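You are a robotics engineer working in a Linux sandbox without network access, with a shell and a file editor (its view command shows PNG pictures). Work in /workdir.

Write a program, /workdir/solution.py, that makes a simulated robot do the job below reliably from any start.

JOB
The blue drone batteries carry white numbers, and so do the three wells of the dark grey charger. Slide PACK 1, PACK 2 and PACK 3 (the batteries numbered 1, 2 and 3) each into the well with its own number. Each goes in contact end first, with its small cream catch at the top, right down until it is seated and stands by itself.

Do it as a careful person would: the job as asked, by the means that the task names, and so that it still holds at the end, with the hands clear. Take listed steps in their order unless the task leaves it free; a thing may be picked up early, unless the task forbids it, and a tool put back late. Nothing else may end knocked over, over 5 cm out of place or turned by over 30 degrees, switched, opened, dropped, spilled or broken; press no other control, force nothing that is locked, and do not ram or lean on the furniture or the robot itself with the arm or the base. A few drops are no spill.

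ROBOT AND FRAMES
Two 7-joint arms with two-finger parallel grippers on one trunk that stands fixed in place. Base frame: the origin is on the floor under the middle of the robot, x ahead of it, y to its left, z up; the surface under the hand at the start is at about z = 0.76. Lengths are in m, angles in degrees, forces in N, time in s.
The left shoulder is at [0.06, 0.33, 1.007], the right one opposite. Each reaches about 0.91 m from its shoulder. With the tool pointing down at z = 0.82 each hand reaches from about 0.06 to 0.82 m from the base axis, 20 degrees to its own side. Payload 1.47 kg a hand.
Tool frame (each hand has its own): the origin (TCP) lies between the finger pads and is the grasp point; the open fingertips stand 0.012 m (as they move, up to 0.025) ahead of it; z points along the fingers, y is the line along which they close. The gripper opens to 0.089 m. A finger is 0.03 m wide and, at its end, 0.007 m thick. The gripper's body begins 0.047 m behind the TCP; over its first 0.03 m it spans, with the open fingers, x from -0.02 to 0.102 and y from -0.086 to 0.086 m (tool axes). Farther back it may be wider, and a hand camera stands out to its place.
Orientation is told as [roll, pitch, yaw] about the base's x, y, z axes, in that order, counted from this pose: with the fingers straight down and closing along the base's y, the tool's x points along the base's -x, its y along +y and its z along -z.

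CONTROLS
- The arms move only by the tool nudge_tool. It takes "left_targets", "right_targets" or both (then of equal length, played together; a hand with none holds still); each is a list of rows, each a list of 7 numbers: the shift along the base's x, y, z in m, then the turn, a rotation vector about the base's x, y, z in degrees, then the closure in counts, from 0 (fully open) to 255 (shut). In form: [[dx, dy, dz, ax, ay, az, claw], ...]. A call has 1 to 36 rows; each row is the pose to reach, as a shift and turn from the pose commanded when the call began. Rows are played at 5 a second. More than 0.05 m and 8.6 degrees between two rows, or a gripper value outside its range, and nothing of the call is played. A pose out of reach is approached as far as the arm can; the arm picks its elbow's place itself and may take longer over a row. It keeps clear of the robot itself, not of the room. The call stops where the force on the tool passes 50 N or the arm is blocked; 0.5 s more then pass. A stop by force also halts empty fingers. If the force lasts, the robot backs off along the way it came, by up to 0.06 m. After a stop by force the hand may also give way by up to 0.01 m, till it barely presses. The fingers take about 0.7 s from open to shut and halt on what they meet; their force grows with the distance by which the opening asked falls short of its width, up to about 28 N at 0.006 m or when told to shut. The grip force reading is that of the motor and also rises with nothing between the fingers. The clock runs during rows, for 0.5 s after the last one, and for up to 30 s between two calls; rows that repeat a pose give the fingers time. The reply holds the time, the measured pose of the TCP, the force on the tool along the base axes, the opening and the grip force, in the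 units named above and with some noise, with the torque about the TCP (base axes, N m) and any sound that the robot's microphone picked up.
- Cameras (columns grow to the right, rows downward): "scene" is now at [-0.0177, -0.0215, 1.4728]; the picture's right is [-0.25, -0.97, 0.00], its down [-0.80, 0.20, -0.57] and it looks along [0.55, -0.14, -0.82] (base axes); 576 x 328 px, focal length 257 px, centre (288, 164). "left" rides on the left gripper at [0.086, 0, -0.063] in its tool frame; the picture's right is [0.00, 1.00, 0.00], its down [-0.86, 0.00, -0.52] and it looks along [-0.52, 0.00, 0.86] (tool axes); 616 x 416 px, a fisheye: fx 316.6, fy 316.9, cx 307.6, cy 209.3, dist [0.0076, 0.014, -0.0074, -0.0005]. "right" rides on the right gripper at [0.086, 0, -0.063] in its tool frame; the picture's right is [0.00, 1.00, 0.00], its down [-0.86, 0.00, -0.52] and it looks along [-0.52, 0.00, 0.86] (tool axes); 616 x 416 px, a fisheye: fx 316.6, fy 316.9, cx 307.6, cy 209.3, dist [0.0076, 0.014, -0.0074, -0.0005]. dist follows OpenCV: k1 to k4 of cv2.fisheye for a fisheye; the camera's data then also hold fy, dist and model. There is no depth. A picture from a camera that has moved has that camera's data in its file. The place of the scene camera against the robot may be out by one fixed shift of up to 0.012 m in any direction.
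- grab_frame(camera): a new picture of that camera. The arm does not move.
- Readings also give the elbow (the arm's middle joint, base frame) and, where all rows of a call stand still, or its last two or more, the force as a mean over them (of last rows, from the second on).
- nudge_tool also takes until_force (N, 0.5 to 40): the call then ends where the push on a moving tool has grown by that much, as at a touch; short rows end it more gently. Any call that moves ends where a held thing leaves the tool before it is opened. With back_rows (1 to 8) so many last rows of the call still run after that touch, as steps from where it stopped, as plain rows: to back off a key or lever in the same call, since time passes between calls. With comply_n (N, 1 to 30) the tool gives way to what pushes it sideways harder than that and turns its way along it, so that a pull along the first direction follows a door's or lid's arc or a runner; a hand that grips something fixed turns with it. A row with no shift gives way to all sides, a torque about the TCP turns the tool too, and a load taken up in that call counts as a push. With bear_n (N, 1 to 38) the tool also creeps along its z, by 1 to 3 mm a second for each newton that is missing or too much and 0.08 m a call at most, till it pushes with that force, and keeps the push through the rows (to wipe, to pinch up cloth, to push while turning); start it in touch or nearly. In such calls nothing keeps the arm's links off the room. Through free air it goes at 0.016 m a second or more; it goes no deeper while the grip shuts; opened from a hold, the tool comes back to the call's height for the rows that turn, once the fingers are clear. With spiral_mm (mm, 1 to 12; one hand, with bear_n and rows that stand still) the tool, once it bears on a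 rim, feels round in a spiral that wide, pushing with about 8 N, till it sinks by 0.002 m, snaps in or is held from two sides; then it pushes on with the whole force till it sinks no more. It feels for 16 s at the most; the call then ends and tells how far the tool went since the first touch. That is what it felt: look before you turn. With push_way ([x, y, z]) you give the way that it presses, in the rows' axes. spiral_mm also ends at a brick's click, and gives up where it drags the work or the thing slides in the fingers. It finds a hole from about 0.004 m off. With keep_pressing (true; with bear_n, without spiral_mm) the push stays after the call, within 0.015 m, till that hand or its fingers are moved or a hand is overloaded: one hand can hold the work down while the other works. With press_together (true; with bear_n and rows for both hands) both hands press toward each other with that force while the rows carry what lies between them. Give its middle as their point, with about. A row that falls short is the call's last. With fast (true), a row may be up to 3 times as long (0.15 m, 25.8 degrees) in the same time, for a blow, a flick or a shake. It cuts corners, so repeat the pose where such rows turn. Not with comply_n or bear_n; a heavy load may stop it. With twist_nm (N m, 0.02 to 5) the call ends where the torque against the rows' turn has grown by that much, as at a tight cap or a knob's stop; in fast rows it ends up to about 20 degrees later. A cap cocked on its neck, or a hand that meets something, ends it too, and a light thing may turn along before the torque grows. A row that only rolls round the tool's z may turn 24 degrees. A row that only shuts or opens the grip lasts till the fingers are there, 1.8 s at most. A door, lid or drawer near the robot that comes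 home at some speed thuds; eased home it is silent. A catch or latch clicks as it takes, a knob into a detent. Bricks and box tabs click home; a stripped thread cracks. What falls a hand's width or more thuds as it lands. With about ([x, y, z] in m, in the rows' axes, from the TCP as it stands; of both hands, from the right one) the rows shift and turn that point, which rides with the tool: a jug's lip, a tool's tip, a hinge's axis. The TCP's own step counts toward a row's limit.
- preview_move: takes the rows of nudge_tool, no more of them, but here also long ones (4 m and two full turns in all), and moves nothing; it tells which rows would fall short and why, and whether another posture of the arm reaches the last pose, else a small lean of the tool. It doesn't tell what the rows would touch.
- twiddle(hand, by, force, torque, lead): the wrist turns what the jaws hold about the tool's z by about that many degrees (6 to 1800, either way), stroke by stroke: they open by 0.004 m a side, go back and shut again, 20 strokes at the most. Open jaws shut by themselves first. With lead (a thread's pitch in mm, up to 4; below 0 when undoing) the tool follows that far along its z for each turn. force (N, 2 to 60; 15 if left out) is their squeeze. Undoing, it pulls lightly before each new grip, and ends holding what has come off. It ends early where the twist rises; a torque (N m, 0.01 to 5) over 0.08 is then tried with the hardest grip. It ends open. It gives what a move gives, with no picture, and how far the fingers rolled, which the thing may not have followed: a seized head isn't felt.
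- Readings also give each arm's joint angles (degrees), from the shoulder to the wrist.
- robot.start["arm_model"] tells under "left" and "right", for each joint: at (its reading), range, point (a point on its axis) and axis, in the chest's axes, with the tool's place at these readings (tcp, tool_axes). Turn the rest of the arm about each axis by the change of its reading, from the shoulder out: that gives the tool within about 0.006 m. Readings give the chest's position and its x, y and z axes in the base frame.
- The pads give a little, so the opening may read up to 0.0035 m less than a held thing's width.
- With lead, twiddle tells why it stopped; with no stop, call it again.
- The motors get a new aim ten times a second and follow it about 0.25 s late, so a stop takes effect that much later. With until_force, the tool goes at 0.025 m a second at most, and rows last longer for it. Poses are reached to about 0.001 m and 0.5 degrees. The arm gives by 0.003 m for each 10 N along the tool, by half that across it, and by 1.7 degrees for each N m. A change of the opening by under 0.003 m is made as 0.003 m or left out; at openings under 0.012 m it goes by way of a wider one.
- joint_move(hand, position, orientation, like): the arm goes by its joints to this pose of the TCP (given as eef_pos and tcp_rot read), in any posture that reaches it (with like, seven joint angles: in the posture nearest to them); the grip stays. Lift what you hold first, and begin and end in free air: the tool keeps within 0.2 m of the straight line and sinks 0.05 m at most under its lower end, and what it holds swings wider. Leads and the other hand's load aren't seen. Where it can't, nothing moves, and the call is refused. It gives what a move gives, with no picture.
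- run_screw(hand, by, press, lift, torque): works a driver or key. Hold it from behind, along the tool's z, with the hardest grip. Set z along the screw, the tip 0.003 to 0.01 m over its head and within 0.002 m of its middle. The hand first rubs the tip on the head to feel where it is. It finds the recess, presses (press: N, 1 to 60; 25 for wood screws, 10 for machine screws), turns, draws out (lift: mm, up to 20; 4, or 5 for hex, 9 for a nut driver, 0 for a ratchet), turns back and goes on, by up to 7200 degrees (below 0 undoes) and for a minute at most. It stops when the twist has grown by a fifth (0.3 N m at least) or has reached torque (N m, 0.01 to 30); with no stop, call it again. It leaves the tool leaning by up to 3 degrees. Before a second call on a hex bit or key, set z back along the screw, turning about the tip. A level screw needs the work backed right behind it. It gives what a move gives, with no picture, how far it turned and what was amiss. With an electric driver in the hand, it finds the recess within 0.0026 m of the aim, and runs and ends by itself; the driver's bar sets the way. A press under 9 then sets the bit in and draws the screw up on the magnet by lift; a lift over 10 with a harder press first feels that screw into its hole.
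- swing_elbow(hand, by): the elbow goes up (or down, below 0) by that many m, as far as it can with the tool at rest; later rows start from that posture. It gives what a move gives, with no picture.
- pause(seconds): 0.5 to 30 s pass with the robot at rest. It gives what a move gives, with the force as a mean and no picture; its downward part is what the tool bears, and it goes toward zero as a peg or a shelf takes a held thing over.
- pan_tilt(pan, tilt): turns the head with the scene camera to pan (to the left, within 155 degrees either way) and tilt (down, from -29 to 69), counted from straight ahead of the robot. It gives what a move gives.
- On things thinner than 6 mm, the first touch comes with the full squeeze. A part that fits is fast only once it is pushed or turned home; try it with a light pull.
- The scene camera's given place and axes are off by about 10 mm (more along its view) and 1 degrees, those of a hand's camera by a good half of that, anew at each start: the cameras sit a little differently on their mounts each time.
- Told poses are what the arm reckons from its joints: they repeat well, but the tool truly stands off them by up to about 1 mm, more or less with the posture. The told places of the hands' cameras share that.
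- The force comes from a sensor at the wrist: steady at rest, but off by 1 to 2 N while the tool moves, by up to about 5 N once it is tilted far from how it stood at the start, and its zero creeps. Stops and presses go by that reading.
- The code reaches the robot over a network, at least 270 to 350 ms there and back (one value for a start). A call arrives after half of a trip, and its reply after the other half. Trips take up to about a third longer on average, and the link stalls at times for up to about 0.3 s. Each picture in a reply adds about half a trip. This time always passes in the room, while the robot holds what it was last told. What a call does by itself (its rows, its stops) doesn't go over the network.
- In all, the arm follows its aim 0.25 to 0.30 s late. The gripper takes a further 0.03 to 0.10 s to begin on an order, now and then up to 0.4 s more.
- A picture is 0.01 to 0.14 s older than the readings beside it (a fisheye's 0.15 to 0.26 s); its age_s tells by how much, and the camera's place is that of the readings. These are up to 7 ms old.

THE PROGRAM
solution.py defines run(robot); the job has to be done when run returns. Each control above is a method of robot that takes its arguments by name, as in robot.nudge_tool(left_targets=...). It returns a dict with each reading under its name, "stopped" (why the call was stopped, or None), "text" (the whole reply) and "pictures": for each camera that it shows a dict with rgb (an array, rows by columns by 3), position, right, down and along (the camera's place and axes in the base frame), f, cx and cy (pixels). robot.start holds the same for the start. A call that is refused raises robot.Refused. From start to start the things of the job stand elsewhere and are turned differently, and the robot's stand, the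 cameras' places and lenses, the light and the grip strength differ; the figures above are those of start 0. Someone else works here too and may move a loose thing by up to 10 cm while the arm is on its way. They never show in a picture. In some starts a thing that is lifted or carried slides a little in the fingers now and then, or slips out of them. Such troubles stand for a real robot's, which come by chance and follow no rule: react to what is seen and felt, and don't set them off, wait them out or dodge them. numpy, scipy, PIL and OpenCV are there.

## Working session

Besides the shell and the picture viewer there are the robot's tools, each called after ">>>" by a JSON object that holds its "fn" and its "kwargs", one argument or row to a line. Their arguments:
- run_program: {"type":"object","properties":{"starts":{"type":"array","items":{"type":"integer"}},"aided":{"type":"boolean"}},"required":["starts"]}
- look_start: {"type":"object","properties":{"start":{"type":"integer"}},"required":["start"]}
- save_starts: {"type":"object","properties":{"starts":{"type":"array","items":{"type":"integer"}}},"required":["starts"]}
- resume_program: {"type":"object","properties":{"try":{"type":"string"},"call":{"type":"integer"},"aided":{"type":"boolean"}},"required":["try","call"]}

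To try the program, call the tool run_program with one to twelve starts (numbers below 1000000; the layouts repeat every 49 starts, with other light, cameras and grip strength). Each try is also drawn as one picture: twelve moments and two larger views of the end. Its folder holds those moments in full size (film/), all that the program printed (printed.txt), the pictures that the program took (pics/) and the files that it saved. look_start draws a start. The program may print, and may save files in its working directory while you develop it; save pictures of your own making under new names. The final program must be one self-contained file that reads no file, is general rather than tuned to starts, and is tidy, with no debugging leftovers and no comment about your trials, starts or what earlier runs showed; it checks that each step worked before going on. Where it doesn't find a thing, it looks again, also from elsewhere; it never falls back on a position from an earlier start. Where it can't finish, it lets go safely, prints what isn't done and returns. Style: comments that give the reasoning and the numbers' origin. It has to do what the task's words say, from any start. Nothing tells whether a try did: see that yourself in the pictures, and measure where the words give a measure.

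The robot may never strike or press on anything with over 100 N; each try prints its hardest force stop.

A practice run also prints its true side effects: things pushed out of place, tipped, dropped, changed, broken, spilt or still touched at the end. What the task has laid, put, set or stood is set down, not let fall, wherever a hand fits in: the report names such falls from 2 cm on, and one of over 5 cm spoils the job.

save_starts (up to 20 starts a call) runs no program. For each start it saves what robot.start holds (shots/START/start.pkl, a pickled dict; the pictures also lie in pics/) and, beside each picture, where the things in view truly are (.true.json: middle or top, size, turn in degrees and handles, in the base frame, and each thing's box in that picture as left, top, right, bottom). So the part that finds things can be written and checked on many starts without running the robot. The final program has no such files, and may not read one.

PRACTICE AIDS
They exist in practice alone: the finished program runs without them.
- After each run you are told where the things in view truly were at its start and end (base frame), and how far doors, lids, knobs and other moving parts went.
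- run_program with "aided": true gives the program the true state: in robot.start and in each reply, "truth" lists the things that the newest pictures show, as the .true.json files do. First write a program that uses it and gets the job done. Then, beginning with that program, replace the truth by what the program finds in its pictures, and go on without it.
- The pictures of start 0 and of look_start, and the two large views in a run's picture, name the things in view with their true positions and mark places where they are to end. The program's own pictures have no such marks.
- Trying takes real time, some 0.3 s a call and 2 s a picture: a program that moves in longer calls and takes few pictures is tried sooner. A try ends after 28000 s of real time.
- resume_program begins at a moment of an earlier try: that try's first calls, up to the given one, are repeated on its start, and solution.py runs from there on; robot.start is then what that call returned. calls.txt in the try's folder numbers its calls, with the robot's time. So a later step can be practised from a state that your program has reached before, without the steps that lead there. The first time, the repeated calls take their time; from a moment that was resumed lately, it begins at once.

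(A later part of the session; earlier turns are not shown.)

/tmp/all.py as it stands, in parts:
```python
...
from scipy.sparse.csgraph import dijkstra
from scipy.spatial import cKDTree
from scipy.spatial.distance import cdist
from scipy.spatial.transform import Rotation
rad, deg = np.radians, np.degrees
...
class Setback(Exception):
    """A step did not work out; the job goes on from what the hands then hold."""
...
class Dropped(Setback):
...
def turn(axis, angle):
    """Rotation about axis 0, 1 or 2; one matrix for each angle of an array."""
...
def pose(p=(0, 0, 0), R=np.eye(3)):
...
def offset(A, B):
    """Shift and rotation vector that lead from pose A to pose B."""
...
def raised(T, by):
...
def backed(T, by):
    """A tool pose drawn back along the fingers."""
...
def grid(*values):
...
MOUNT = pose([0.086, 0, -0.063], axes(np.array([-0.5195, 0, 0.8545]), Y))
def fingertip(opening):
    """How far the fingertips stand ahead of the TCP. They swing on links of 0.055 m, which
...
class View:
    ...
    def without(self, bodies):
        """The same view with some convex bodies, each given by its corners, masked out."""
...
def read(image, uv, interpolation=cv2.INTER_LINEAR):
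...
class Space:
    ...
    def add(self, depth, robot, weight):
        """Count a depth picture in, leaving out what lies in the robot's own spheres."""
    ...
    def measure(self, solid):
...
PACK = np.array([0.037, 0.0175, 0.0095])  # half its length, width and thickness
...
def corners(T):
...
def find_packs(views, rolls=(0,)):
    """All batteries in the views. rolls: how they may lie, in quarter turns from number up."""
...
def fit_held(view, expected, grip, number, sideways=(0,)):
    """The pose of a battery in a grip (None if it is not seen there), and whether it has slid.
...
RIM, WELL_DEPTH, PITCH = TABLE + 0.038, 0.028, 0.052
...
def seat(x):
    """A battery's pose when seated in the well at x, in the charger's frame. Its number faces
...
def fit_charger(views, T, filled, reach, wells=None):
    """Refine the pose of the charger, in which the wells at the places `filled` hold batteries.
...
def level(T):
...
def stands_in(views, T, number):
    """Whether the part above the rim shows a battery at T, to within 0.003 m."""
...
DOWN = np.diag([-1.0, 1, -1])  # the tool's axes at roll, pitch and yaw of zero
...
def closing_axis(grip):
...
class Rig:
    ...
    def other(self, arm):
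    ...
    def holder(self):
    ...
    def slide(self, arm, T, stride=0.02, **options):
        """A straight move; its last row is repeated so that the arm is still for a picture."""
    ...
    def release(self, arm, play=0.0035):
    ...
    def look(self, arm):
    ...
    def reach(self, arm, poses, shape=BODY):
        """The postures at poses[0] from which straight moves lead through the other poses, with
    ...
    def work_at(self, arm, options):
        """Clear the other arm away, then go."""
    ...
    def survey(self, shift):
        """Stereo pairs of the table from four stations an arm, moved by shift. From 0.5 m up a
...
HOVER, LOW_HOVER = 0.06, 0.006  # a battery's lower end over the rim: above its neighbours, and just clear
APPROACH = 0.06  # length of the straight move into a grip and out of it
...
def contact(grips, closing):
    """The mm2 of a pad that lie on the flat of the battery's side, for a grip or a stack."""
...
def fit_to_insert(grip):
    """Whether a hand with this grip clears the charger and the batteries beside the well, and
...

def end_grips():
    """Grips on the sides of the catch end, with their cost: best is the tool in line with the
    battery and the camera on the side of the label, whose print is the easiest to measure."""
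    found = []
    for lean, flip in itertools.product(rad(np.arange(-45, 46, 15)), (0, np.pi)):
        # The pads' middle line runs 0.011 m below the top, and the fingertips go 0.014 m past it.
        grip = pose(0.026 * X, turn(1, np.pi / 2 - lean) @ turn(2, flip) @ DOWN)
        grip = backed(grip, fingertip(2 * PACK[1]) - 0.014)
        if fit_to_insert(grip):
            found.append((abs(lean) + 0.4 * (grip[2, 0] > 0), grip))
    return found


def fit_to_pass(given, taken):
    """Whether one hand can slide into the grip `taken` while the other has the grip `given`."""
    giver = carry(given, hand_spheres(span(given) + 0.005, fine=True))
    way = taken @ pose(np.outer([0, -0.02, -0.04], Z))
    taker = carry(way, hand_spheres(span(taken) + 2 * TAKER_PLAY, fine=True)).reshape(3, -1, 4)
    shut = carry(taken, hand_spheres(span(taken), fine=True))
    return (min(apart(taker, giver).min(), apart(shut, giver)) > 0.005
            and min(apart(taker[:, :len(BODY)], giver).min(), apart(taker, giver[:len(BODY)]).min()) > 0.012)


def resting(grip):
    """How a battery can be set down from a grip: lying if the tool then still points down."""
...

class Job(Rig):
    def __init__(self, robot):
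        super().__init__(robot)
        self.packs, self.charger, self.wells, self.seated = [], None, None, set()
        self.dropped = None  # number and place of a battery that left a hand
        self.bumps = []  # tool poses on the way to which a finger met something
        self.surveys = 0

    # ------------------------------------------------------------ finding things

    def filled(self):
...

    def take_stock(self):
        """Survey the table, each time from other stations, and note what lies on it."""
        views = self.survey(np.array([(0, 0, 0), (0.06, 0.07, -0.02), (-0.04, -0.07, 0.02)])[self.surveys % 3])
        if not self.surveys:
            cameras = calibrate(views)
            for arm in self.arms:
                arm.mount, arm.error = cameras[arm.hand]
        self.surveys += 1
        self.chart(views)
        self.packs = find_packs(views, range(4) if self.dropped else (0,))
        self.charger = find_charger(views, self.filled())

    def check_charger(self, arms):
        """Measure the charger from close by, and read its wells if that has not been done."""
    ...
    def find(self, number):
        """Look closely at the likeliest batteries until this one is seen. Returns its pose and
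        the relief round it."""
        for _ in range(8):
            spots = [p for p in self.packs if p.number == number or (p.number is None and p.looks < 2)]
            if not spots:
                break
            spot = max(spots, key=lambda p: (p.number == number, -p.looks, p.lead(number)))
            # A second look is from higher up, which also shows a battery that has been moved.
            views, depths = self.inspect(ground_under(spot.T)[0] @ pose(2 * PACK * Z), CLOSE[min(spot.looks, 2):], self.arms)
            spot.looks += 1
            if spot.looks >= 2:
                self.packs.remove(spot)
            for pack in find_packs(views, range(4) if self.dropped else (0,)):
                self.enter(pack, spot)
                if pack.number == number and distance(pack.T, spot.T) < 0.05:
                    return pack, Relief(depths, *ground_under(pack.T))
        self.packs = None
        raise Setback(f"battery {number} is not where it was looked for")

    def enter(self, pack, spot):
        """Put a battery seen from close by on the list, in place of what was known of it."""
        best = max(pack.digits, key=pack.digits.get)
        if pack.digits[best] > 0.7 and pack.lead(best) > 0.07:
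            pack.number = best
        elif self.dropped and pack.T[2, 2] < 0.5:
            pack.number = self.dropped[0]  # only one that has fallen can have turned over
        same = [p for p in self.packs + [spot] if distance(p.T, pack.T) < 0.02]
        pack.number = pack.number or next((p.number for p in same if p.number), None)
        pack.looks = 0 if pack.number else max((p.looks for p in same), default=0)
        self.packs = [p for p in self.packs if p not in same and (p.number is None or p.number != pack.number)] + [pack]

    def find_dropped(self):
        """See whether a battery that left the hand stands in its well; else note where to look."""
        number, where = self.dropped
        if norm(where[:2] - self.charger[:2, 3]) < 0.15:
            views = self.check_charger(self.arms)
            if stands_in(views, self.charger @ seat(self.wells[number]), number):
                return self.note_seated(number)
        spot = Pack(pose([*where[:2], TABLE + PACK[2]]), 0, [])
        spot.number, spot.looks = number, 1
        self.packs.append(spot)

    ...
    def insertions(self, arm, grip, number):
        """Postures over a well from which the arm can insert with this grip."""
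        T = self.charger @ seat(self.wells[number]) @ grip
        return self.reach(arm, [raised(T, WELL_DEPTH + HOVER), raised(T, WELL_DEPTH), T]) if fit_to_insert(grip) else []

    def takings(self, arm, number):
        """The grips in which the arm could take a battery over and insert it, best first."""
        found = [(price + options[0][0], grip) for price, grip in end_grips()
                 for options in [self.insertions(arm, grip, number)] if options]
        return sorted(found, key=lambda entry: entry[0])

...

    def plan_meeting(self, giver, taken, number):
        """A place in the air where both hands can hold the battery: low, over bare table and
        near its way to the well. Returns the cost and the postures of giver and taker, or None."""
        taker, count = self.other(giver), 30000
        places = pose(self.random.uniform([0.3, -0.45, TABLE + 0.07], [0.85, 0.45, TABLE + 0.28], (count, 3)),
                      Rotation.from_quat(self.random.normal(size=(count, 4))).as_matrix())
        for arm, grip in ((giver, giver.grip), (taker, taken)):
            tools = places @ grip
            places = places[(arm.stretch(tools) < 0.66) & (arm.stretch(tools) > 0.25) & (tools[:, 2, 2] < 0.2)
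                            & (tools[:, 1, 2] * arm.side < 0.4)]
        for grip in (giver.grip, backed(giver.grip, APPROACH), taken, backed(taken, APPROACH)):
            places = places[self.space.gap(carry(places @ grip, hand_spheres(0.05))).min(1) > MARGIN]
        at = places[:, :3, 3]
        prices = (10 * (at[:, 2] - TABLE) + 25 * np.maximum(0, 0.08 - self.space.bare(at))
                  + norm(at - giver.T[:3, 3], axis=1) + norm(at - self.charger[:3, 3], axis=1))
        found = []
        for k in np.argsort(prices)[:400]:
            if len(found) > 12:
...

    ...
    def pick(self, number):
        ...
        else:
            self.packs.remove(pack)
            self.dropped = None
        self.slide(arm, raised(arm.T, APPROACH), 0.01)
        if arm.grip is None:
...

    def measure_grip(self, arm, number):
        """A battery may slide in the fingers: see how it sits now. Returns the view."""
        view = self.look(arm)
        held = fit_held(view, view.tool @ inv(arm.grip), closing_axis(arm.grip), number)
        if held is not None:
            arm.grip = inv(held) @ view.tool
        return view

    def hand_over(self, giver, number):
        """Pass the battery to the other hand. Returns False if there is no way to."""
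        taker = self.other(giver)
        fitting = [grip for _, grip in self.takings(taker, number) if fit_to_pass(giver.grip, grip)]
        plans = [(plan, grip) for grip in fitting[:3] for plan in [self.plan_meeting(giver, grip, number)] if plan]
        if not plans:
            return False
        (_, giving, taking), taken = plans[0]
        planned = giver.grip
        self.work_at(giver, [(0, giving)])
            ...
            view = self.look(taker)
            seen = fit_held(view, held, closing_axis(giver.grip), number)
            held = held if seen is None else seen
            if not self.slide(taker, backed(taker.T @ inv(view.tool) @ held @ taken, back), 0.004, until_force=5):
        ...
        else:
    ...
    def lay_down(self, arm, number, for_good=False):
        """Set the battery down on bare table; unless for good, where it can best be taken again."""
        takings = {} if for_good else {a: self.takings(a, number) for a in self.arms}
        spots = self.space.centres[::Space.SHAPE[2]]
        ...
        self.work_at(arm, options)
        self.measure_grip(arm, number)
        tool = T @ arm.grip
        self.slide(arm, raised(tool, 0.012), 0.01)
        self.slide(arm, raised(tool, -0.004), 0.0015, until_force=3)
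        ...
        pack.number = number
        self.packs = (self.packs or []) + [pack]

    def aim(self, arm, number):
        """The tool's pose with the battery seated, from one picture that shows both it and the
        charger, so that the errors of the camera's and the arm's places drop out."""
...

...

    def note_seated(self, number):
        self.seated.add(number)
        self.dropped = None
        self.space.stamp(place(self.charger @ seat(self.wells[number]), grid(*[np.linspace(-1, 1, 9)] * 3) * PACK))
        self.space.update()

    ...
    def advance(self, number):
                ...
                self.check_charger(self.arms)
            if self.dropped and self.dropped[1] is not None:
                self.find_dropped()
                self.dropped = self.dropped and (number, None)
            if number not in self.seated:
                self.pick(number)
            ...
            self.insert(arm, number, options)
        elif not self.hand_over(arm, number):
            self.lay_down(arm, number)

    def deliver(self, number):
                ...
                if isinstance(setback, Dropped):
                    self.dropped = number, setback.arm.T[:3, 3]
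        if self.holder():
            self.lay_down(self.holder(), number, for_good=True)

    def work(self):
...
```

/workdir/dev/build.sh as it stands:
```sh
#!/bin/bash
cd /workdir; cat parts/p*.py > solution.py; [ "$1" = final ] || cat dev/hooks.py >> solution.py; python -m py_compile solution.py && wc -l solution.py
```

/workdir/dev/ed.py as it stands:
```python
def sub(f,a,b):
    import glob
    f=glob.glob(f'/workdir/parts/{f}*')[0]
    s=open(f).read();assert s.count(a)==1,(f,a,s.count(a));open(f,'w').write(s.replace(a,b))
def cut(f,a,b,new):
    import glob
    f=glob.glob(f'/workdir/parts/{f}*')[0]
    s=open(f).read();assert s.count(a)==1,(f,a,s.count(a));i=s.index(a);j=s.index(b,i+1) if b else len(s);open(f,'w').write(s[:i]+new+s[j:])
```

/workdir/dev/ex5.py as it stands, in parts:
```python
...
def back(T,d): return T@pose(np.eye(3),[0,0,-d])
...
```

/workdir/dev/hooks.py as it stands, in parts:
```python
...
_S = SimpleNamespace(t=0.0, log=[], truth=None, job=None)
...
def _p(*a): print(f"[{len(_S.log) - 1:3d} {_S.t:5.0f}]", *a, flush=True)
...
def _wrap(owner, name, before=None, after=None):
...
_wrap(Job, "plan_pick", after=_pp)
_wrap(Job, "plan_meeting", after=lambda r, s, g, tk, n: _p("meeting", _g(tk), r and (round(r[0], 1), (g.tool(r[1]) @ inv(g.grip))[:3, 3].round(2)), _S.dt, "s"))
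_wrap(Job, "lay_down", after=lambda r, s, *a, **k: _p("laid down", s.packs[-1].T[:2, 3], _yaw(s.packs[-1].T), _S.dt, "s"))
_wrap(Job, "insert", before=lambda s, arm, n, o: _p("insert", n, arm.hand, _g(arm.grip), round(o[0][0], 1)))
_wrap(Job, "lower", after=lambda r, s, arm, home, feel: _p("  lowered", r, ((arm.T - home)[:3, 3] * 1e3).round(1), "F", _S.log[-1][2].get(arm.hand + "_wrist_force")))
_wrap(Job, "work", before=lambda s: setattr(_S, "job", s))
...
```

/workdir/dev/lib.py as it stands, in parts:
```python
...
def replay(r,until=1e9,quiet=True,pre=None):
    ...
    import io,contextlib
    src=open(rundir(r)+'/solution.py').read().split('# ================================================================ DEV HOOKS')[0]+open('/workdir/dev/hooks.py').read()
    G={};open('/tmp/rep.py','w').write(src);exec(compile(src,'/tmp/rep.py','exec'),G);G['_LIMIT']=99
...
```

```bash
cd /workdir; cat > /tmp/c1.py <<'E'
exec(open('/workdir/dev/ed.py').read())
cut('p8','def end_grips','def fit_to_pass','''def awkwardness(grip):
    """The cost of inserting with a grip. Best is the tool in line with the battery, and the
    camera on the side of the label, whose print is the easiest to measure."""
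    return 1.3 * np.arccos(min(-grip[0, 2], 1)) + 0.7 * ((grip @ MOUNT)[2, 3] > 0)


def side_grip(x, pitch, flip):
    """A grip on the narrow sides with the fingertips 0.014 m past the point x of the long axis."""
    return backed(pose(x * X, turn(1, pitch) @ turn(2, flip) @ DOWN), fingertip(2 * PACK[1]) - 0.014)


# For inserting, the pads' middle line runs 0.011 m below the top of the catch end. For laying
# down, the fingertips stop 0.005 m short of the lower face of the contact half.
END_GRIPS = [side_grip(0.026, pitch, flip) for pitch, flip in grid(rad(np.arange(45, 136, 15)), (0, np.pi))]
FLAT_GRIPS = [backed(side_grip(-0.024, pitch, flip), 0.0095) for pitch, flip in grid((0, np.pi), (0, np.pi))]


''')
sub('p9','''        self.dropped = None  # number and place of a battery that left a hand
''','''        self.fallen = {}  # batteries that may lie any way up, with the place to look first
''')
sub('p9','''        views = self.survey(np.array([(0, 0, 0), (0.06, 0.07, -0.02), (-0.04, -0.07, 0.02)])[self.surveys % 3])
''','''        if self.surveys == len(STATION_SHIFTS):
            raise Setback("the table has been searched from all stations")
        views = self.survey(STATION_SHIFTS[self.surveys])
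''')
sub('p9','''

class Job(Rig):''','''STATION_SHIFTS = np.array([(0, 0, 0), (0.06, 0.07, -0.02), (-0.04, -0.07, 0.02), (0.1, -0.05, 0), (0, 0.12, -0.04)])
# A well leaves 0.0012 m of play each way. Front to back is tried first: the camera judges it least well.
PROBES = np.array([(0, 0), (0, 1), (0, -1), (0, 2), (0, -2), (1, 0), (-1, 0), (0, 3), (0, -3)]) * 0.0016


class Job(Rig):''')
sub('p9','''        self.packs = find_packs(views, range(4) if self.dropped else (0,))
''','''        self.packs = find_packs(views, self.rolls())
''')
sub('p9','''find_packs(views, range(4) if self.dropped else (0,)):''','''find_packs(views, self.rolls()):''')
sub('p9','''    def take_stock(self):''','''    def rolls(self):
        return range(4) if self.fallen else (0,)

    def take_stock(self):''')
sub('p9','''        elif self.dropped and pack.T[2, 2] < 0.5:
            pack.number = self.dropped[0]  # only one that has fallen can have turned over''','''        elif self.fallen and pack.T[2, 2] < 0.5:
            pack.number = list(self.fallen)[-1]  # only one that has fallen can have turned over''')
sub('p9','''    def find_dropped(self):''','''    def find_dropped(self, number):''')
sub('p9','''        number, where = self.dropped
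''','''        where, self.fallen[number] = self.fallen[number], None
''')
sub('p9','''        return self.reach(arm, [raised(T, WELL_DEPTH + HOVER), raised(T, WELL_DEPTH), T]) if fit_to_insert(grip) else []
''','''        poses = [raised(T, WELL_DEPTH + HOVER), raised(T, WELL_DEPTH), T]
        return [(cost + awkwardness(grip), q) for cost, q in self.reach(arm, poses)] if fit_to_insert(grip) else []
''')
sub('p9','''        found = [(price + options[0][0], grip) for price, grip in end_grips()
                 for options in [self.insertions(arm, grip, number)] if options]''','''        found = [(cost, grip) for grip in END_GRIPS for cost, _ in self.insertions(arm, grip, number)[:1]]''')
sub('p9','''            self.packs.remove(pack)
            self.dropped = None
''','''            self.packs.remove(pack)
            self.fallen.pop(number, None)
''')
cut('p9','    def measure_grip','        plans = [(plan, grip)','''    def measure_grip(self, arm, number):
        """See how the battery sits in the fingers now. Returns the view and the grip as seen;
        the grip on record changes only for a slide, so that small errors do not add up."""
        view = self.look(arm)
        held, slid = fit_held(view, view.tool @ inv(arm.grip), arm.grip, number)
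        seen = arm.grip if held is None else inv(held) @ view.tool
        if slid:
            arm.grip = seen
        return view, seen

    def hand_over(self, giver, number, grips):
        """Pass the battery to the other hand, in one of these grips. Returns False if there is no way to."""
        taker = self.other(giver)
        fitting = [grip for grip in grips if fit_to_pass(giver.grip, grip)]
''')
sub('p9','''        plans = [(plan, grip) for grip in fitting[:3] for plan in [self.plan_meeting(giver, grip, number)] if plan]
        if not plans:
            return False
        (_, giving, taking), taken = plans[0]
''','''        for taken in fitting[:4]:
            if plan := self.plan_meeting(giver, taken):
                break
        else:
            return False
        _, giving, taking = plan
''')
sub('p9','def plan_meeting(self, giver, taken, number)','def plan_meeting(self, giver, taken)')
sub('p9','''            seen = fit_held(view, held, closing_axis(giver.grip), number)
''','''            seen, _ = fit_held(view, held, giver.grip, number, (-0.003, 0, 0.003))
''')
sub('p9','''        takings = {} if for_good''','''        # On its end it would stand too unsteadily; the other hand can lay it flat, or pass it back.
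        if resting(arm.grip)[2, 0] > 0.5 and self.hand_over(arm, number, FLAT_GRIPS):
            return
        takings = {} if for_good''')
sub('p9','''        self.measure_grip(arm, number)
        tool = T @ arm.grip
''','''        tool = T @ self.measure_grip(arm, number)[1]
''')
sub('p9','''        self.packs = (self.packs or []) + [pack]
''','''        self.packs = (self.packs or []) + [pack]
        if T[2, 2] < 0.5:
            self.fallen[number] = None
''')
cut('p9','    def aim(','    def note_seated','''    def line_up(self, arm, number):
        """Bring the battery's lower end just over its well. Returns the tool's pose for the
        seated battery, or None if the battery has swung so far that the arm must come anew.
        One picture shows both battery and charger, so the camera's and the arm's errors drop out."""
        for _ in range(5):
            view, grip = self.measure_grip(arm, number)
            clear = view.without([corners(view.tool @ inv(grip))])
            charger, share = fit_charger([clear], self.charger, self.filled(), 10, self.wells)
            if share < 0.5:
                self.withdraw(arm)
                self.check_charger([arm])
                raise Setback("the charger no longer stands as it did")
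            self.charger = level(charger)
            home = arm.T @ inv(view.tool) @ charger @ seat(self.wells[number]) @ grip
            if not fit_to_insert(grip) or norm(offset(arm.T, home)[1]) > rad(10):
                arm.grip = grip
                return None
            end = inv(grip) @ pose(-PACK * X)
            miss = norm((home @ end - arm.T @ end)[:2, 3])
            height = (arm.T @ end - home @ end)[2, 3] - WELL_DEPTH
            if miss < 0.001 and height < LOW_HOVER + 0.002:
                break
            self.slide(arm, raised(home, WELL_DEPTH + (max(height, LOW_HOVER) if miss > 0.006 else LOW_HOVER)), 0.01)
        return home

    def withdraw(self, arm):
        lowest = corners(arm.T @ inv(arm.grip))[:, 2].min()
        self.slide(arm, raised(arm.T, max(0, RIM + HOVER - lowest)), 0.01)

    def lower(self, arm, home):
        """Feel for the well's mouth, then slide the battery down until the floor stops it.
        Returns whether it got there. Slow rows keep the force low, as a stop comes 0.3 s late."""
        for shift in PROBES:
            T = pose(self.charger[:3, :2] @ shift) @ home
            self.slide(arm, raised(T, WELL_DEPTH + 0.003))
            self.slide(arm, raised(T, WELL_DEPTH - 0.007), 0.0012, until_force=4)
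            if arm.T[2, 3] - home[2, 3] < WELL_DEPTH - 0.0045:
                break
            self.slide(arm, raised(T, WELL_DEPTH + 0.003))
        else:
            return False
        for force in (5, 12):  # harder only if it rubs on the way
            self.slide(arm, raised(T, -0.005), 0.002, until_force=force)
            if arm.T[2, 3] - home[2, 3] < 0.003:
                return True
        return False

    def insert(self, arm, number, options):
        self.work_at(arm, options)
        home = self.line_up(arm, number)
        if home is None or not self.lower(arm, home):
            self.withdraw(arm)
            raise Setback(f"battery {number} has swung in the fingers, or does not go into its well")
        self.release(arm)
        self.slide(arm, raised(arm.T, APPROACH), 0.01)
        if not stands_in([self.look(arm)], self.charger @ seat(self.wells[number]), number):
            self.slide(arm, raised(arm.T, WELL_DEPTH))
            raise Dropped(arm)
        self.note_seated(number)

''')
sub('p9','''        self.seated.add(number)
        self.dropped = None
''','''        self.seated.add(number)
        self.fallen.pop(number, None)
''')
sub('p9','''            if self.dropped and self.dropped[1] is not None:
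                self.find_dropped()
                self.dropped = self.dropped and (number, None)
''','''            if self.fallen.get(number) is not None:
                self.find_dropped(number)
''')
sub('p9','''        elif not self.hand_over(arm, number):
''','''        elif not self.hand_over(arm, number, [grip for _, grip in self.takings(self.other(arm), number)]):
''')
sub('p9','''                    self.dropped = number, setback.arm.T[:3, 3]
        if self.holder():
            self.lay_down(self.holder(), number, for_good=True)
''','''                    self.fallen[number] = setback.arm.T[:3, 3]
                elif isinstance(setback, Blocked) and not self.holder():
                    self.packs = None  # the map is out of date
        while self.holder():
            self.lay_down(self.holder(), number, for_good=True)
''')
sub('p1','from scipy.spatial import cKDTree\n','')
import re
h=open('/workdir/dev/hooks.py').read()
h=re.sub(r'_wrap\(_G, "fit_held".*\n','''def _ec(r, v, d, p, w):
    if len(p) == 1: _S.sc.append(round(float(r[0]), 2))
_wrap(_G, "edge_contrast", after=_ec)
_wrap(_G, "fit_held", before=lambda *a: setattr(_S, "sc", []), after=lambda r, v, E, *a, **k: _p("  held", v.hand, "SLID" if r[1] else "", _S.sc[0], max(_S.sc), None if r[0] is None else [(x * s).round(1) for x, s in zip(offset(np.eye(4), inv(E) @ r[0]), (1e3, 57.3))]))
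''',h)
h=h.replace('lambda r, s, g, tk, n: _p("meeting"','lambda r, s, g, tk: _p("meeting"').replace('lambda r, s, arm, home, feel:','lambda r, s, arm, home:')
open('/workdir/dev/hooks.py','w').write(h)
E
python /tmp/c1.py; grep -n cKDTree parts/*; dev/build.sh; cat > /tmp/c2.py <<'E'
exec(open('/workdir/dev/lib.py').read())
for g in END_GRIPS: print(g[:3,3],g[:3,2],fit_to_insert(g),round(awkwardness(g),2),[fit_to_pass(g,f) for f in FLAT_GRIPS])
for g in FLAT_GRIPS: print(g[:3,3],g[:3,2],g[:3,0],contact(g,1),resting(g)[2],[int(fit_to_pass(g,f)) for f in END_GRIPS])
E
python /tmp/c2.py
```

```text
1873 solution.py
[0.0334 0.     0.0074] [-0.7071  0.     -0.7071] True 1.72 [np.False_, np.False_, np.True_, np.True_]
[0.0334 0.     0.0074] [-0.7071  0.     -0.7071] False 1.02 [np.True_, np.False_, np.True_, np.True_]
[0.035  0.     0.0052] [-0.866  0.    -0.5  ] True 1.38 [np.False_, np.False_, np.True_, np.True_]
[0.035  0.     0.0052] [-0.866  0.    -0.5  ] False 0.68 [np.True_, np.False_, np.True_, np.True_]
[0.0361 0.     0.0027] [-0.9659  0.     -0.2588] True 1.04 [np.True_, np.False_, np.True_, np.True_]
[0.0361 0.     0.0027] [-0.9659  0.     -0.2588] False 0.34 [np.True_, np.True_, np.True_, np.True_]
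[0.0364 0.     0.    ] [-1.  0. -0.] True 0.7 [np.True_, np.False_, np.True_, np.True_]
[0.0364 0.     0.    ] [-1.  0. -0.] True 0.0 [np.True_, np.True_, np.False_, np.True_]
[ 0.0361  0.     -0.0027] [-0.9659  0.      0.2588] False 1.04 [np.True_, np.True_, np.True_, np.True_]
[ 0.0361  0.     -0.0027] [-0.9659  0.      0.2588] True 0.34 [np.True_, np.True_, np.False_, np.True_]
[ 0.035   0.     -0.0052] [-0.866  0.     0.5  ] False 1.38 [np.True_, np.True_, np.False_, np.True_]
[ 0.035   0.     -0.0052] [-0.866  0.     0.5  ] True 0.68 [np.True_, np.True_, np.False_, np.False_]
[ 0.0334  0.     -0.0074] [-0.7071  0.      0.7071] False 1.72 [np.True_, np.True_, np.False_, np.True_]
[ 0.0334  0.     -0.0074] [-0.7071  0.      0.7071] True 1.02 [np.True_, np.True_, np.False_, np.False_]
[-0.024   0.      0.0199] [ 0.  0. -1.] [-1.  0.  0.] 312.0 [0.     0.     1.     0.7695] [0, 1, 0, 1, 1, 1, 1, 1, 1, 1, 1, 1, 1, 1]
[-0.024   0.      0.0199] [ 0.  0. -1.] [ 1. -0.  0.] 312.0 [0.     0.     1.     0.7695] [0, 0, 0, 0, 0, 1, 0, 1, 1, 1, 1, 1, 1, 1]
[-0.024   0.     -0.0199] [-0.  0.  1.] [1. 0. 0.] 312.0 [ 0.      0.     -1.      0.7695] [1, 1, 1, 1, 1, 1, 1, 0, 1, 0, 0, 0, 0, 0]
[-0.024   0.     -0.0199] [-0.  0.  1.] [-1. -0. -0.] 312.0 [ 0.      0.     -1.      0.7695] [1, 1, 1, 1, 1, 1, 1, 1, 1, 1, 1, 0, 1, 0]
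```

>>> {"fn": "run_program", "kwargs": {
  "starts": [16,10,1],
  "aided": true
}}

```text
start 16: the program ran to its end; ended at 402 s after 221 calls; force stops 0; side effects: none; picture: runs/012_start16/film.png
truly, at the start (base frame, m): drone battery middle [0.699, 0.085, 0.769], turned -124.0 degrees; right charger well top [0.54, 0.122, 0.77], turned 90.0 degrees; drone battery middle [0.424, -0.456, 0.769], turned 178.0 degrees; middle charger well top [0.54, 0.07, 0.77], turned 90.0 degrees; drone battery middle [0.502, -0.458, 0.769], turned 174.0 degrees; left charger well top [0.54, 0.018, 0.77], turned 90.0 degrees; plain right-hand rear propeller middle [0.527, -0.363, 0.802], turned to 0.0 degrees (shut 0.0, open 360.0); plain right-hand rear propeller middle [0.527, -0.364, 0.8], turned to 0.0 degrees (shut 0.0, open 360.0); printed propeller packet middle [0.437, -0.295, 0.765], turned -143.0 degrees; plain right-hand purple-tipped propeller middle [0.431, -0.296, 0.763], turned 47.0 degrees; plain right-hand purple-tipped propeller middle [0.427, -0.29, 0.762], turned 42.0 degrees; dotted left-hand purple-tipped propeller middle [0.435, -0.304, 0.762], turned -137.0 degrees; dotted left-hand green-tipped propeller middle [0.475, -0.309, 0.761], turned 36.0 degrees; rear right drone motor middle [0.518, -0.38, 0.794], turned to 0.0 degrees (shut 0.0, open 360.0); dotted left-hand green-tipped propeller middle [0.487, -0.315, 0.761], turned 28.0 degrees; black phone middle [0.41, -0.19, 0.764], turned -177.0 degrees
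truly, at the end (base frame, m): drone battery middle [0.539, 0.122, 0.807], turned 170.0 degrees; right charger well top [0.54, 0.122, 0.77], turned 90.0 degrees; drone battery middle [0.54, 0.069, 0.807], turned 30.0 degrees; middle charger well top [0.54, 0.07, 0.77], turned 90.0 degrees; drone battery middle [0.54, 0.019, 0.807], turned 31.0 degrees; left charger well top [0.54, 0.018, 0.77], turned 90.0 degrees; lens filter middle [0.45, -0.553, 0.776], turned -159.0 degrees; pencil middle [0.422, 0.346, 0.849], turned -30.0 degrees; lens filter middle [0.437, -0.522, 0.775], turned -159.0 degrees; lens filter middle [0.476, -0.542, 0.78], turned -159.0 degrees; lens filter middle [0.464, -0.512, 0.778], turned -158.0 degrees; lens filter middle [0.502, -0.532, 0.783], turned -159.0 degrees; filter case middle [0.467, -0.527, 0.776], turned -159.0 degrees; pen middle [0.45, 0.358, 0.835], turned -89.0 degrees; lens filter middle [0.491, -0.502, 0.782], turned -159.0 degrees; white paper slip middle [0.421, -0.528, 0.762], its own corners [[0.431, -0.565, 0.761], [0.428, -0.491, 0.763], [0.41, -0.492, 0.763], [0.413, -0.565, 0.761]], 100% lying open
truly, parts that move: plain right-hand rear propeller turns from 0 (shut) to 360 (open) degrees: 0 at the start, 0 to 0 on the way, 0 at the end; plain right-hand rear propeller turns from 0 (shut) to 360 (open) degrees: 0 at the start, 0 to 0 on the way, 0 at the end; rear right drone motor turns from 0 (shut) to 360 (open) degrees: 0 at the start, 0 to 0 on the way, 0 at the end; spray bottle trigger turns from 0 (shut) to 20 (open) degrees: -0 at the start, -0 to -0 on the way, -0 at the end; plain right-hand rear propeller turns from 0 (shut) to 360 (open) degrees: 0 at the start, 0 to 0 on the way, 0 at the end;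 STORE button slides from 0 (shut) to 2 (open) mm: -0 at the start, -0 to -0 on the way, -0 at the end; CHARGE button slides from 0 (shut) to 2 (open) mm: -0 at the start, -0 to -0 on the way, -0 at the end; TEST button slides from 0 (shut) to 2 (open) mm: -0 at the start, -0 to -0 on the way, -0 at the end
ray([-0.2,  0.2, -0.3]), array([-0.2, -0.2, -0.3])]
[153   268]   chfit 0.98 [-0.7 -0.7 -0.8] -0.0
[155   272]   held left  0.81 0.81 [array([-0.5,  0.2,  0.1]), array([-0.1, -0.3, -0.2])]
[155   272]   chfit 0.95 [ 0.8 -0.1 -0.8] -0.1
[157   276]   stop: nudge_tool stopped in row 6 (left hand): the force on the tool changed by as much as was asked; the commanded pose now lies on the row's line, as far along as th [[-0.3, 0.1, -0.7], [0.1, -0.1, 0.1]]
[162   286]   stop: nudge_tool stopped in row 14 (left hand): the force on the tool changed by as much as was asked; the commanded pose now lies on the row's line, as far along as t [[0.3, 0.2, 0.6], [0.1, -0.2, 0.2]]
[163   287]   lowered True [-1.1  0.1  0.8] F [0.2, 0.1, 0.3]
[166   292]   stands 2 True 0.79 [-0.8  0.8 -0.4]
[179   313] inspected right [0.7   0.089] eye [-0.01  0.02  0.18] 1.8 s
[179   313] packs (0.818,0.062,84.1,up1 s0.93 #4 0.96+0.34) (0.699,0.086,-124.3,up1 s0.89 #3 0.96+0.19)
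[179   313] plan 3 left cost 3.9 fin 2.7 open 0.0490 p[-24.    0.   20.9] z[-0. -0. -1.] x[ 1. -0. -0.] gap 4.9 takings {'left': [1.5, 1.8], 'right': [1.2, 1.9]} 1.1 s
[185   329]   pregrasp 0.86 [ 3.   0.7 -0. ] -0.4
[188   337]   grasp left True 0.0353
[189   339] meeting p[36.4  0.   0. ] z[-1.  0. -0.] x[ 0. -0. -1.] (2.6, array([ 0.55, -0.22,  0.84])) 0.3 s
[192   344]   held left  0.74 0.75 [array([-0.5, -0.1, -2.5]), array([ 0.1,  0.8, -0.5])]
[196   352]   held right  0.89 0.89 [array([-1.8,  2.2, -0.3]), array([-0.1, -0.5, -0.5])]
[198   356]   held right  0.83 0.83 [array([-0.5, -0.3,  0.5]), array([-0.4, -0.4, -0.2])]
[200   361]   grasp right True 0.0353
[202   364] insert 3 right p[36.4  0.   0. ] z[-1.  0. -0.] x[ 0. -0. -1.] 1.4
[208   377]   held right  0.88 0.88 [array([0. , 0.1, 0.2]), array([ 0.3, -0. , -0.1])]
[208   377]   chfit 1.0 [-0.2  1.2  0. ] 0.2
[210   380]   held right  0.88 0.89 [array([-0.1,  0.1,  0.3]), array([ 0.1, -0.1, -0.2])]
[210   380]   chfit 0.89 [ 0.7 -0.  -0.1] 0.0
[212   382]   held right  0.88 0.88 [array([-0. ,  0.1,  0.3]), array([ 0.1, -0.1, -0.1])]
[212   382]   chfit 0.94 [0.  0.  0.1] 0.2
[215   391]   stop: nudge_tool stopped in row 14 (right hand): the force on the tool changed by as much as was asked; the commanded pose now lies on the row's line, as far along as  [[0.5, -0.1, -0.1], [0.3, -0.2, 0.5]]
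[216   392]   lowered True [ 0.2  0.4 -1.4] F [0.2, -0.1, 0.5]
[219   396]   stands 3 True 0.72 [-2.3  0.4  0.8]
all three batteries are seated
[221   402] end

start 10: the program ran to its end; ended at 334 s after 187 calls; force stops 0; side effects: none; picture: runs/012_start10/film.png
truly, at the start (base frame, m): drone battery middle [0.886, 0.325, 0.769], turned -169.0 degrees; right charger well top [0.543, 0.079, 0.77], turned 135.0 degrees; drone battery middle [0.87, -0.412, 0.769], turned -137.0 degrees; middle charger well top [0.58, 0.042, 0.77], turned 135.0 degrees; drone battery middle [0.782, -0.164, 0.769], turned 45.0 degrees; left charger well top [0.617, 0.006, 0.77], turned 135.0 degrees; spray bottle trigger middle [0.433, 0.057, 0.985], turned to -0.0 degrees (shut 0.0, open 20.0); battery charger plug middle [0.507, -0.045, 0.818], turned 135.0 degrees; spray bottle middle [0.403, 0.078, 0.895], turned 145.0 degrees; battery charger cord middle [0.506, 0.019, 0.766]; black phone middle [0.672, -0.233, 0.764], turned -132.0 degrees; kitchen scale tare button middle [0.605, 0.443, 0.779], slid to -0.0 (shut 0.0, open 0.002); pen middle [0.324, 0.135, 0.835], turned 73.0 degrees; battery charger middle [0.6, 0.063, 0.779], turned 135.0 degrees; marker pen middle [0.343, 0.149, 0.831], turned -118.0 degrees; pencil middle [0.301, 0.154, 0.849], turned 15.0 degrees
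truly, at the end (base frame, m): drone battery middle [0.543, 0.078, 0.807], turned -145.0 degrees; right charger well top [0.543, 0.079, 0.77], turned 135.0 degrees; drone battery middle [0.581, 0.042, 0.807], turned 74.0 degrees; middle charger well top [0.58, 0.042, 0.77], turned 135.0 degrees; drone battery middle [0.617, 0.005, 0.807], turned 76.0 degrees; left charger well top [0.617, 0.006, 0.77], turned 135.0 degrees
truly, parts that move: spray bottle trigger turns from 0 (shut) to 20 (open) degrees: -0 at the start, -0 to -0 on the way, -0 at the end; kitchen scale tare button slides from 0 (shut) to 2 (open) mm: -0 at the start, -0 to -0 on the way, -0 at the end; STORE button slides from 0 (shut) to 2 (open) mm: -0 at the start, -0 to -0 on the way, -0 at the end; CHARGE button slides from 0 (shut) to 2 (open) mm: -0 at the start, -0 to -0 on the way, -0 at the end; TEST button slides from 0 (shut) to 2 (open) mm: -0 at the start, -0 to -0 on the way, -0 at the end; plain right-hand rear propeller turns from 0 (shut) to 360 (open) degrees: 0 at the start, 0 to 0 on the way, 0 at the end; plain right-hand rear propeller turns from 0 (shut) to 360 (open) degrees: 0 at the start, 0 to 0 on the way, 0 at the end; battery catch slides from 0 (shut) to 2 (open) mm: -0 at the start, -0 to -0 on the way, -0 at the end
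   grasp right True 0.0353
[128   229] meeting p[36.4  0.   0. ] z[-1.  0. -0.] x[ 0. -0. -1.] (3.1, array([ 0.61, -0.11,  0.88])) 0.4 s
[131   234]   held right SLID 0.73 0.87 [array([-1.2,  0.1, -4.5]), array([0. , 5.5, 0.5])]
[137   243]   held left SLID 0.17 0.77 [array([1.7, 0.1, 7.3]), array([-0.2, -4.4, -0. ])]
[139   247]   held left  0.8 0.8 [array([-0.4, -1. , -0.7]), array([-0.1, -0.6,  0.2])]
[141   252]   grasp left True 0.0353
[143   255] insert 2 left p[36.4  0.   0. ] z[-1.  0. -0.] x[ 0. -0. -1.] 0.2
[148   262]   held left  0.86 0.87 [array([-0.6, -0. ,  0.1]), array([ 0.3, -1.5, -0.3])]
[148   262]   chfit 0.93 [-0.2  0.9 -0.5] -0.0
[150   265]   held left  0.88 0.88 [array([-0.7, -0. ,  0.2]), array([ 0.3, -1.6, -0.2])]
[150   265]   chfit 0.96 [ 0.3 -0.3 -0.1] 0.1
[153   274]   stop: nudge_tool stopped in row 15 (left hand): the force on the tool changed by as much as was asked; the commanded pose now lies on the row's line, as far along as t [[0.2, -0.1, 0.1], [-0.3, 0.1, 0.1]]
[154   275]   lowered True [ 0.4 -0.6 -0.1] F [0.2, -0.1, 0.5]
[157   279]   stands 2 True 0.69 [-2.2  0.8  1.6]
[165   290] inspected left [0.888 0.325] eye [0.   0.02 0.18] 1.8 s
[165   290] packs (0.885,0.324,-169.4,up1 s0.89 #3 0.96+0.18)
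[165   290] plan 3 left cost 4.3 fin 1.6 open 0.0490 p[25.2  0.  19.2] z[-0.87 -0.   -0.5 ] x[-0.5   0.    0.87] gap 3.0 takings {'left': [0.8, 1.0], 'right': [1.2, 1.4]} 0.3 s
[166   296]   posture off left [ -1.  -0.   3.   0.   8.   0. -10.] [ 25.  62. -37.  84. -13. -17.  48.]
[168   298]   pregrasp 0.96 [-0.5  0.1 -0. ] 0.1
[171   306]   grasp left True 0.0353
[172   308] insert 3 left p[25.2  0.  18.9] z[-0.87 -0.   -0.5 ] x[-0.5   0.    0.87] 1.7
[175   312]   held left  0.75 0.76 [array([-0.6, -0.1, -2.5]), array([ 0.3, -1.2,  0.1])]
[175   312]   chfit 0.98 [0.5 3.4 0.4] -0.2
[177   315]   held left  0.73 0.73 [array([-0.5, -0.1, -1.9]), array([ 0.1, -1. , -0. ])]
[177   315]   chfit 0.89 [-0.9  0.3  0.6] 0.1
[179   317]   held left  0.73 0.73 [array([-0.6, -0.1, -2.4]), array([-0.1, -0.7,  0.1])]
[179   317]   chfit 0.84 [ 0.1 -0.   0.7] -0.1
[182   325]   stop: nudge_tool stopped in row 13 (left hand): the force on the tool changed by as much as was asked; the commanded pose now lies on the row's line, as far along as t [[0.0, 0.3, 0.3], [-0.2, 0.0, 0.0]]
[183   327]   lowered True [ 0.3 -0.1  0.7] F [0.1, 0.3, 0.3]
[186   331]   stands 3 True 0.71 [ 1.2  0.5 -1.7]
all three batteries are seated
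[187   334] end

start 1: the program ran to its end; ended at 373 s after 204 calls; force stops 0; side effects: none; picture: runs/012_start1/film.png
truly, at the start (base frame, m): drone battery middle [0.436, -0.084, 0.769], turned -83.0 degrees; right charger well top [0.81, -0.322, 0.77], turned -90.0 degrees; drone battery middle [0.926, 0.256, 0.769], turned -2.0 degrees; middle charger well top [0.81, -0.27, 0.77], turned -90.0 degrees; drone battery middle [0.848, 0.258, 0.769], turned -6.0 degrees; left charger well top [0.81, -0.218, 0.77], turned -90.0 degrees; lid middle [0.534, 0.095, 0.866], turned -90.0 degrees; propeller tub middle [0.534, 0.095, 0.814], turned -90.0 degrees; battery catch middle [0.44, -0.116, 0.778], slid to -0.0 (shut 0.0, open 0.002); plain right-hand front propeller middle [0.653, 0.234, 0.816], turned to -0.0 degrees (shut 0.0, open 360.0); front left drone motor middle [0.643, 0.25, 0.808], turned to -0.0 degrees (shut 0.0, open 360.0); plain right-hand front propeller middle [0.657, 0.234, 0.814], turned to -0.0 degrees (shut 0.0, open 360.0); drone battery middle [0.53, -0.26, 0.769], turned -96.0 degrees; front left drone arm middle [0.654, 0.25, 0.795], turned to 90.0 degrees (shut 0.0, open 90.0); TEST button middle [0.583, -0.145, 0.782], slid to -0.0 (shut 0.0, open 0.002); rear left drone motor middle [0.681, 0.132, 0.794], turned to -0.0 degrees (shut 0.0, open 360.0)
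truly, at the end (base frame, m): drone battery middle [0.81, -0.322, 0.807], turned -10.0 degrees; right charger well top [0.81, -0.322, 0.77], turned -90.0 degrees; drone battery middle [0.811, -0.269, 0.807], turned -152.0 degrees; middle charger well top [0.81, -0.27, 0.77], turned -90.0 degrees; drone battery middle [0.81, -0.217, 0.807], turned -152.0 degrees; left charger well top [0.81, -0.218, 0.77], turned -90.0 degrees; kitchen scale tare button middle [0.509, -0.535, 0.779], slid to -0.0 (shut 0.0, open 0.002); yaw stick middle [0.595, 0.575, 0.81], turned to -0.0 degrees (shut 0.0, open 25.0); drone remote middle [0.575, 0.631, 0.775], turned -83.0 degrees; usb stick middle [0.382, 0.804, 0.768], turned 6.0 degrees
truly, parts that move: battery catch slides from 0 (shut) to 2 (open) mm: -0 at the start, -0 to -0 on the way, -0 at the end; plain right-hand front propeller turns from 0 (shut) to 360 (open) degrees: -0 at the start, -0 to -0 on the way, -0 at the end; front left drone motor turns from 0 (shut) to 360 (open) degrees: -0 at the start, -0 to -0 on the way, -0 at the end; plain right-hand front propeller turns from 0 (shut) to 360 (open) degrees: -0 at the start, -0 to -0 on the way, -0 at the end; front left drone arm turns from 0 (shut) to 90 (open) degrees: 90 at the start, 90 to 90 on the way, 90 at the end; TEST button slides from 0 (shut) to 2 (open) mm: -0 at the start, -0 to -0 on the way, -0 at the end; rear left drone motor turns from 0 (shut) to 360 (open) degrees: -0 at the start, -0 to -0 on the way, -0 at the end; dotted left-hand rear propeller turns from 0 (shut) to 360 (open) degrees: -0 at the start, -0 to -0 on the way, -0 at the end
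[-0.1,  0.3, -0.1])]
[137   245]   grasp right True 0.0352
[139   248] insert 2 right p[35.   0.   5.2] z[-0.87  0.   -0.5 ] x[-0.5   0.    0.87] 1.8
[145   259]   held right  0.91 0.92 [array([ 0.1,  0. , -0.7]), array([0.1, 0.6, 0.4])]
[145   259]   chfit 0.99 [-0.5  0.3 -1.3] 0.0
[147   262]   held right  0.88 0.89 [array([ 0.1, -0. , -0.7]), array([-0. ,  0.7,  0.4])]
[147   262]   chfit 0.94 [ 0.7  0.3 -1.6] 0.0
[149   264]   held right  0.86 0.87 [array([ 0.1, -0. , -0.6]), array([-0.1,  0.7,  0.4])]
[149   264]   chfit 0.99 [-0.4  0.  -1.9] -0.0
[152   272]   stop: nudge_tool stopped in row 15 (right hand): the force on the tool changed by as much as was asked; the commanded pose now lies on the row's line, as far along as  [[-0.2, 0.6, 0.6], [-1.0, 0.7, -0.6]]
[153   274]   lowered True [ 0.7 -0.1  0.3] F [-1.0, 0.6, -0.9]
[156   278]   stands 2 True 0.81 [-0.8 -0.4 -0.2]
[164   288] inspected right [ 0.434 -0.085] eye [-0.02  0.    0.18] 2.2 s
[164   288] packs (0.434,-0.085,-83.2,up1 s0.88 #3 0.95+0.19) (0.527,-0.257,-96.2,up1 s0.68 #4 0.49+0.21)
[164   288] plan 3 left cost 5.1 fin 3.9 open 0.0490 p[-22.3   0.   21.5] z[ 0.26 -0.   -0.97] x[-0.97 -0.   -0.26] gap 3.7 takings {'left': [], 'right': [2.2, 2.4]} 2.2 s
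[170   306]   pregrasp 0.9 [ 0.1  1.7 -0. ] 0.2
[173   313]   grasp left True 0.0352
[174   316] meeting p[35.   0.   5.2] z[-0.87  0.   -0.5 ] x[-0.5   0.    0.87] (2.1, array([ 0.38, -0.2 ,  0.86])) 0.3 s
[177   320]   held left  0.8 0.8 [array([ 0.8, -0.1, -1.1]), array([-0.5,  1. ,  0. ])]
[181   326]   held right  0.82 0.83 [array([-0.5, -1. , -0.8]), array([-0.3,  0.5,  0. ])]
[183   330]   held right  0.77 0.77 [array([0.3, 0. , 0.4]), array([-0.2,  0.4,  0. ])]
[185   335]   grasp right True 0.0352
[187   339] insert 3 right p[35.   0.   5.2] z[-0.87  0.   -0.5 ] x[-0.5   0.    0.87] 2.7
[193   350]   held right  0.81 0.82 [array([-1.1,  0.1, -1.3]), array([ 0.2,  0.5, -0.2])]
[193   350]   chfit 1.0 [ 0.2 -0.4 -1.5] -0.1
[195   353]   held right  0.81 0.81 [array([-1.1,  0.1, -1.3]), array([ 0.1,  0.6, -0.2])]
[195   353]   chfit 0.84 [ 0.2  0.1 -1.1] -0.0
[198   362]   stop: nudge_tool stopped in row 14 (right hand): the force on the tool changed by as much as was asked; the commanded pose now lies on the row's line, as far along as  [[0.3, 0.4, 0.6], [-0.8, 0.7, -1.0]]
[199   363]   lowered True [0.3 0.6 0.3] F [-0.7, 0.7, -1.2]
[202   367]   stands 3 True 0.78 [-1.2 -0.1 -0.5]
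all three batteries are seated
[204   373] end
```

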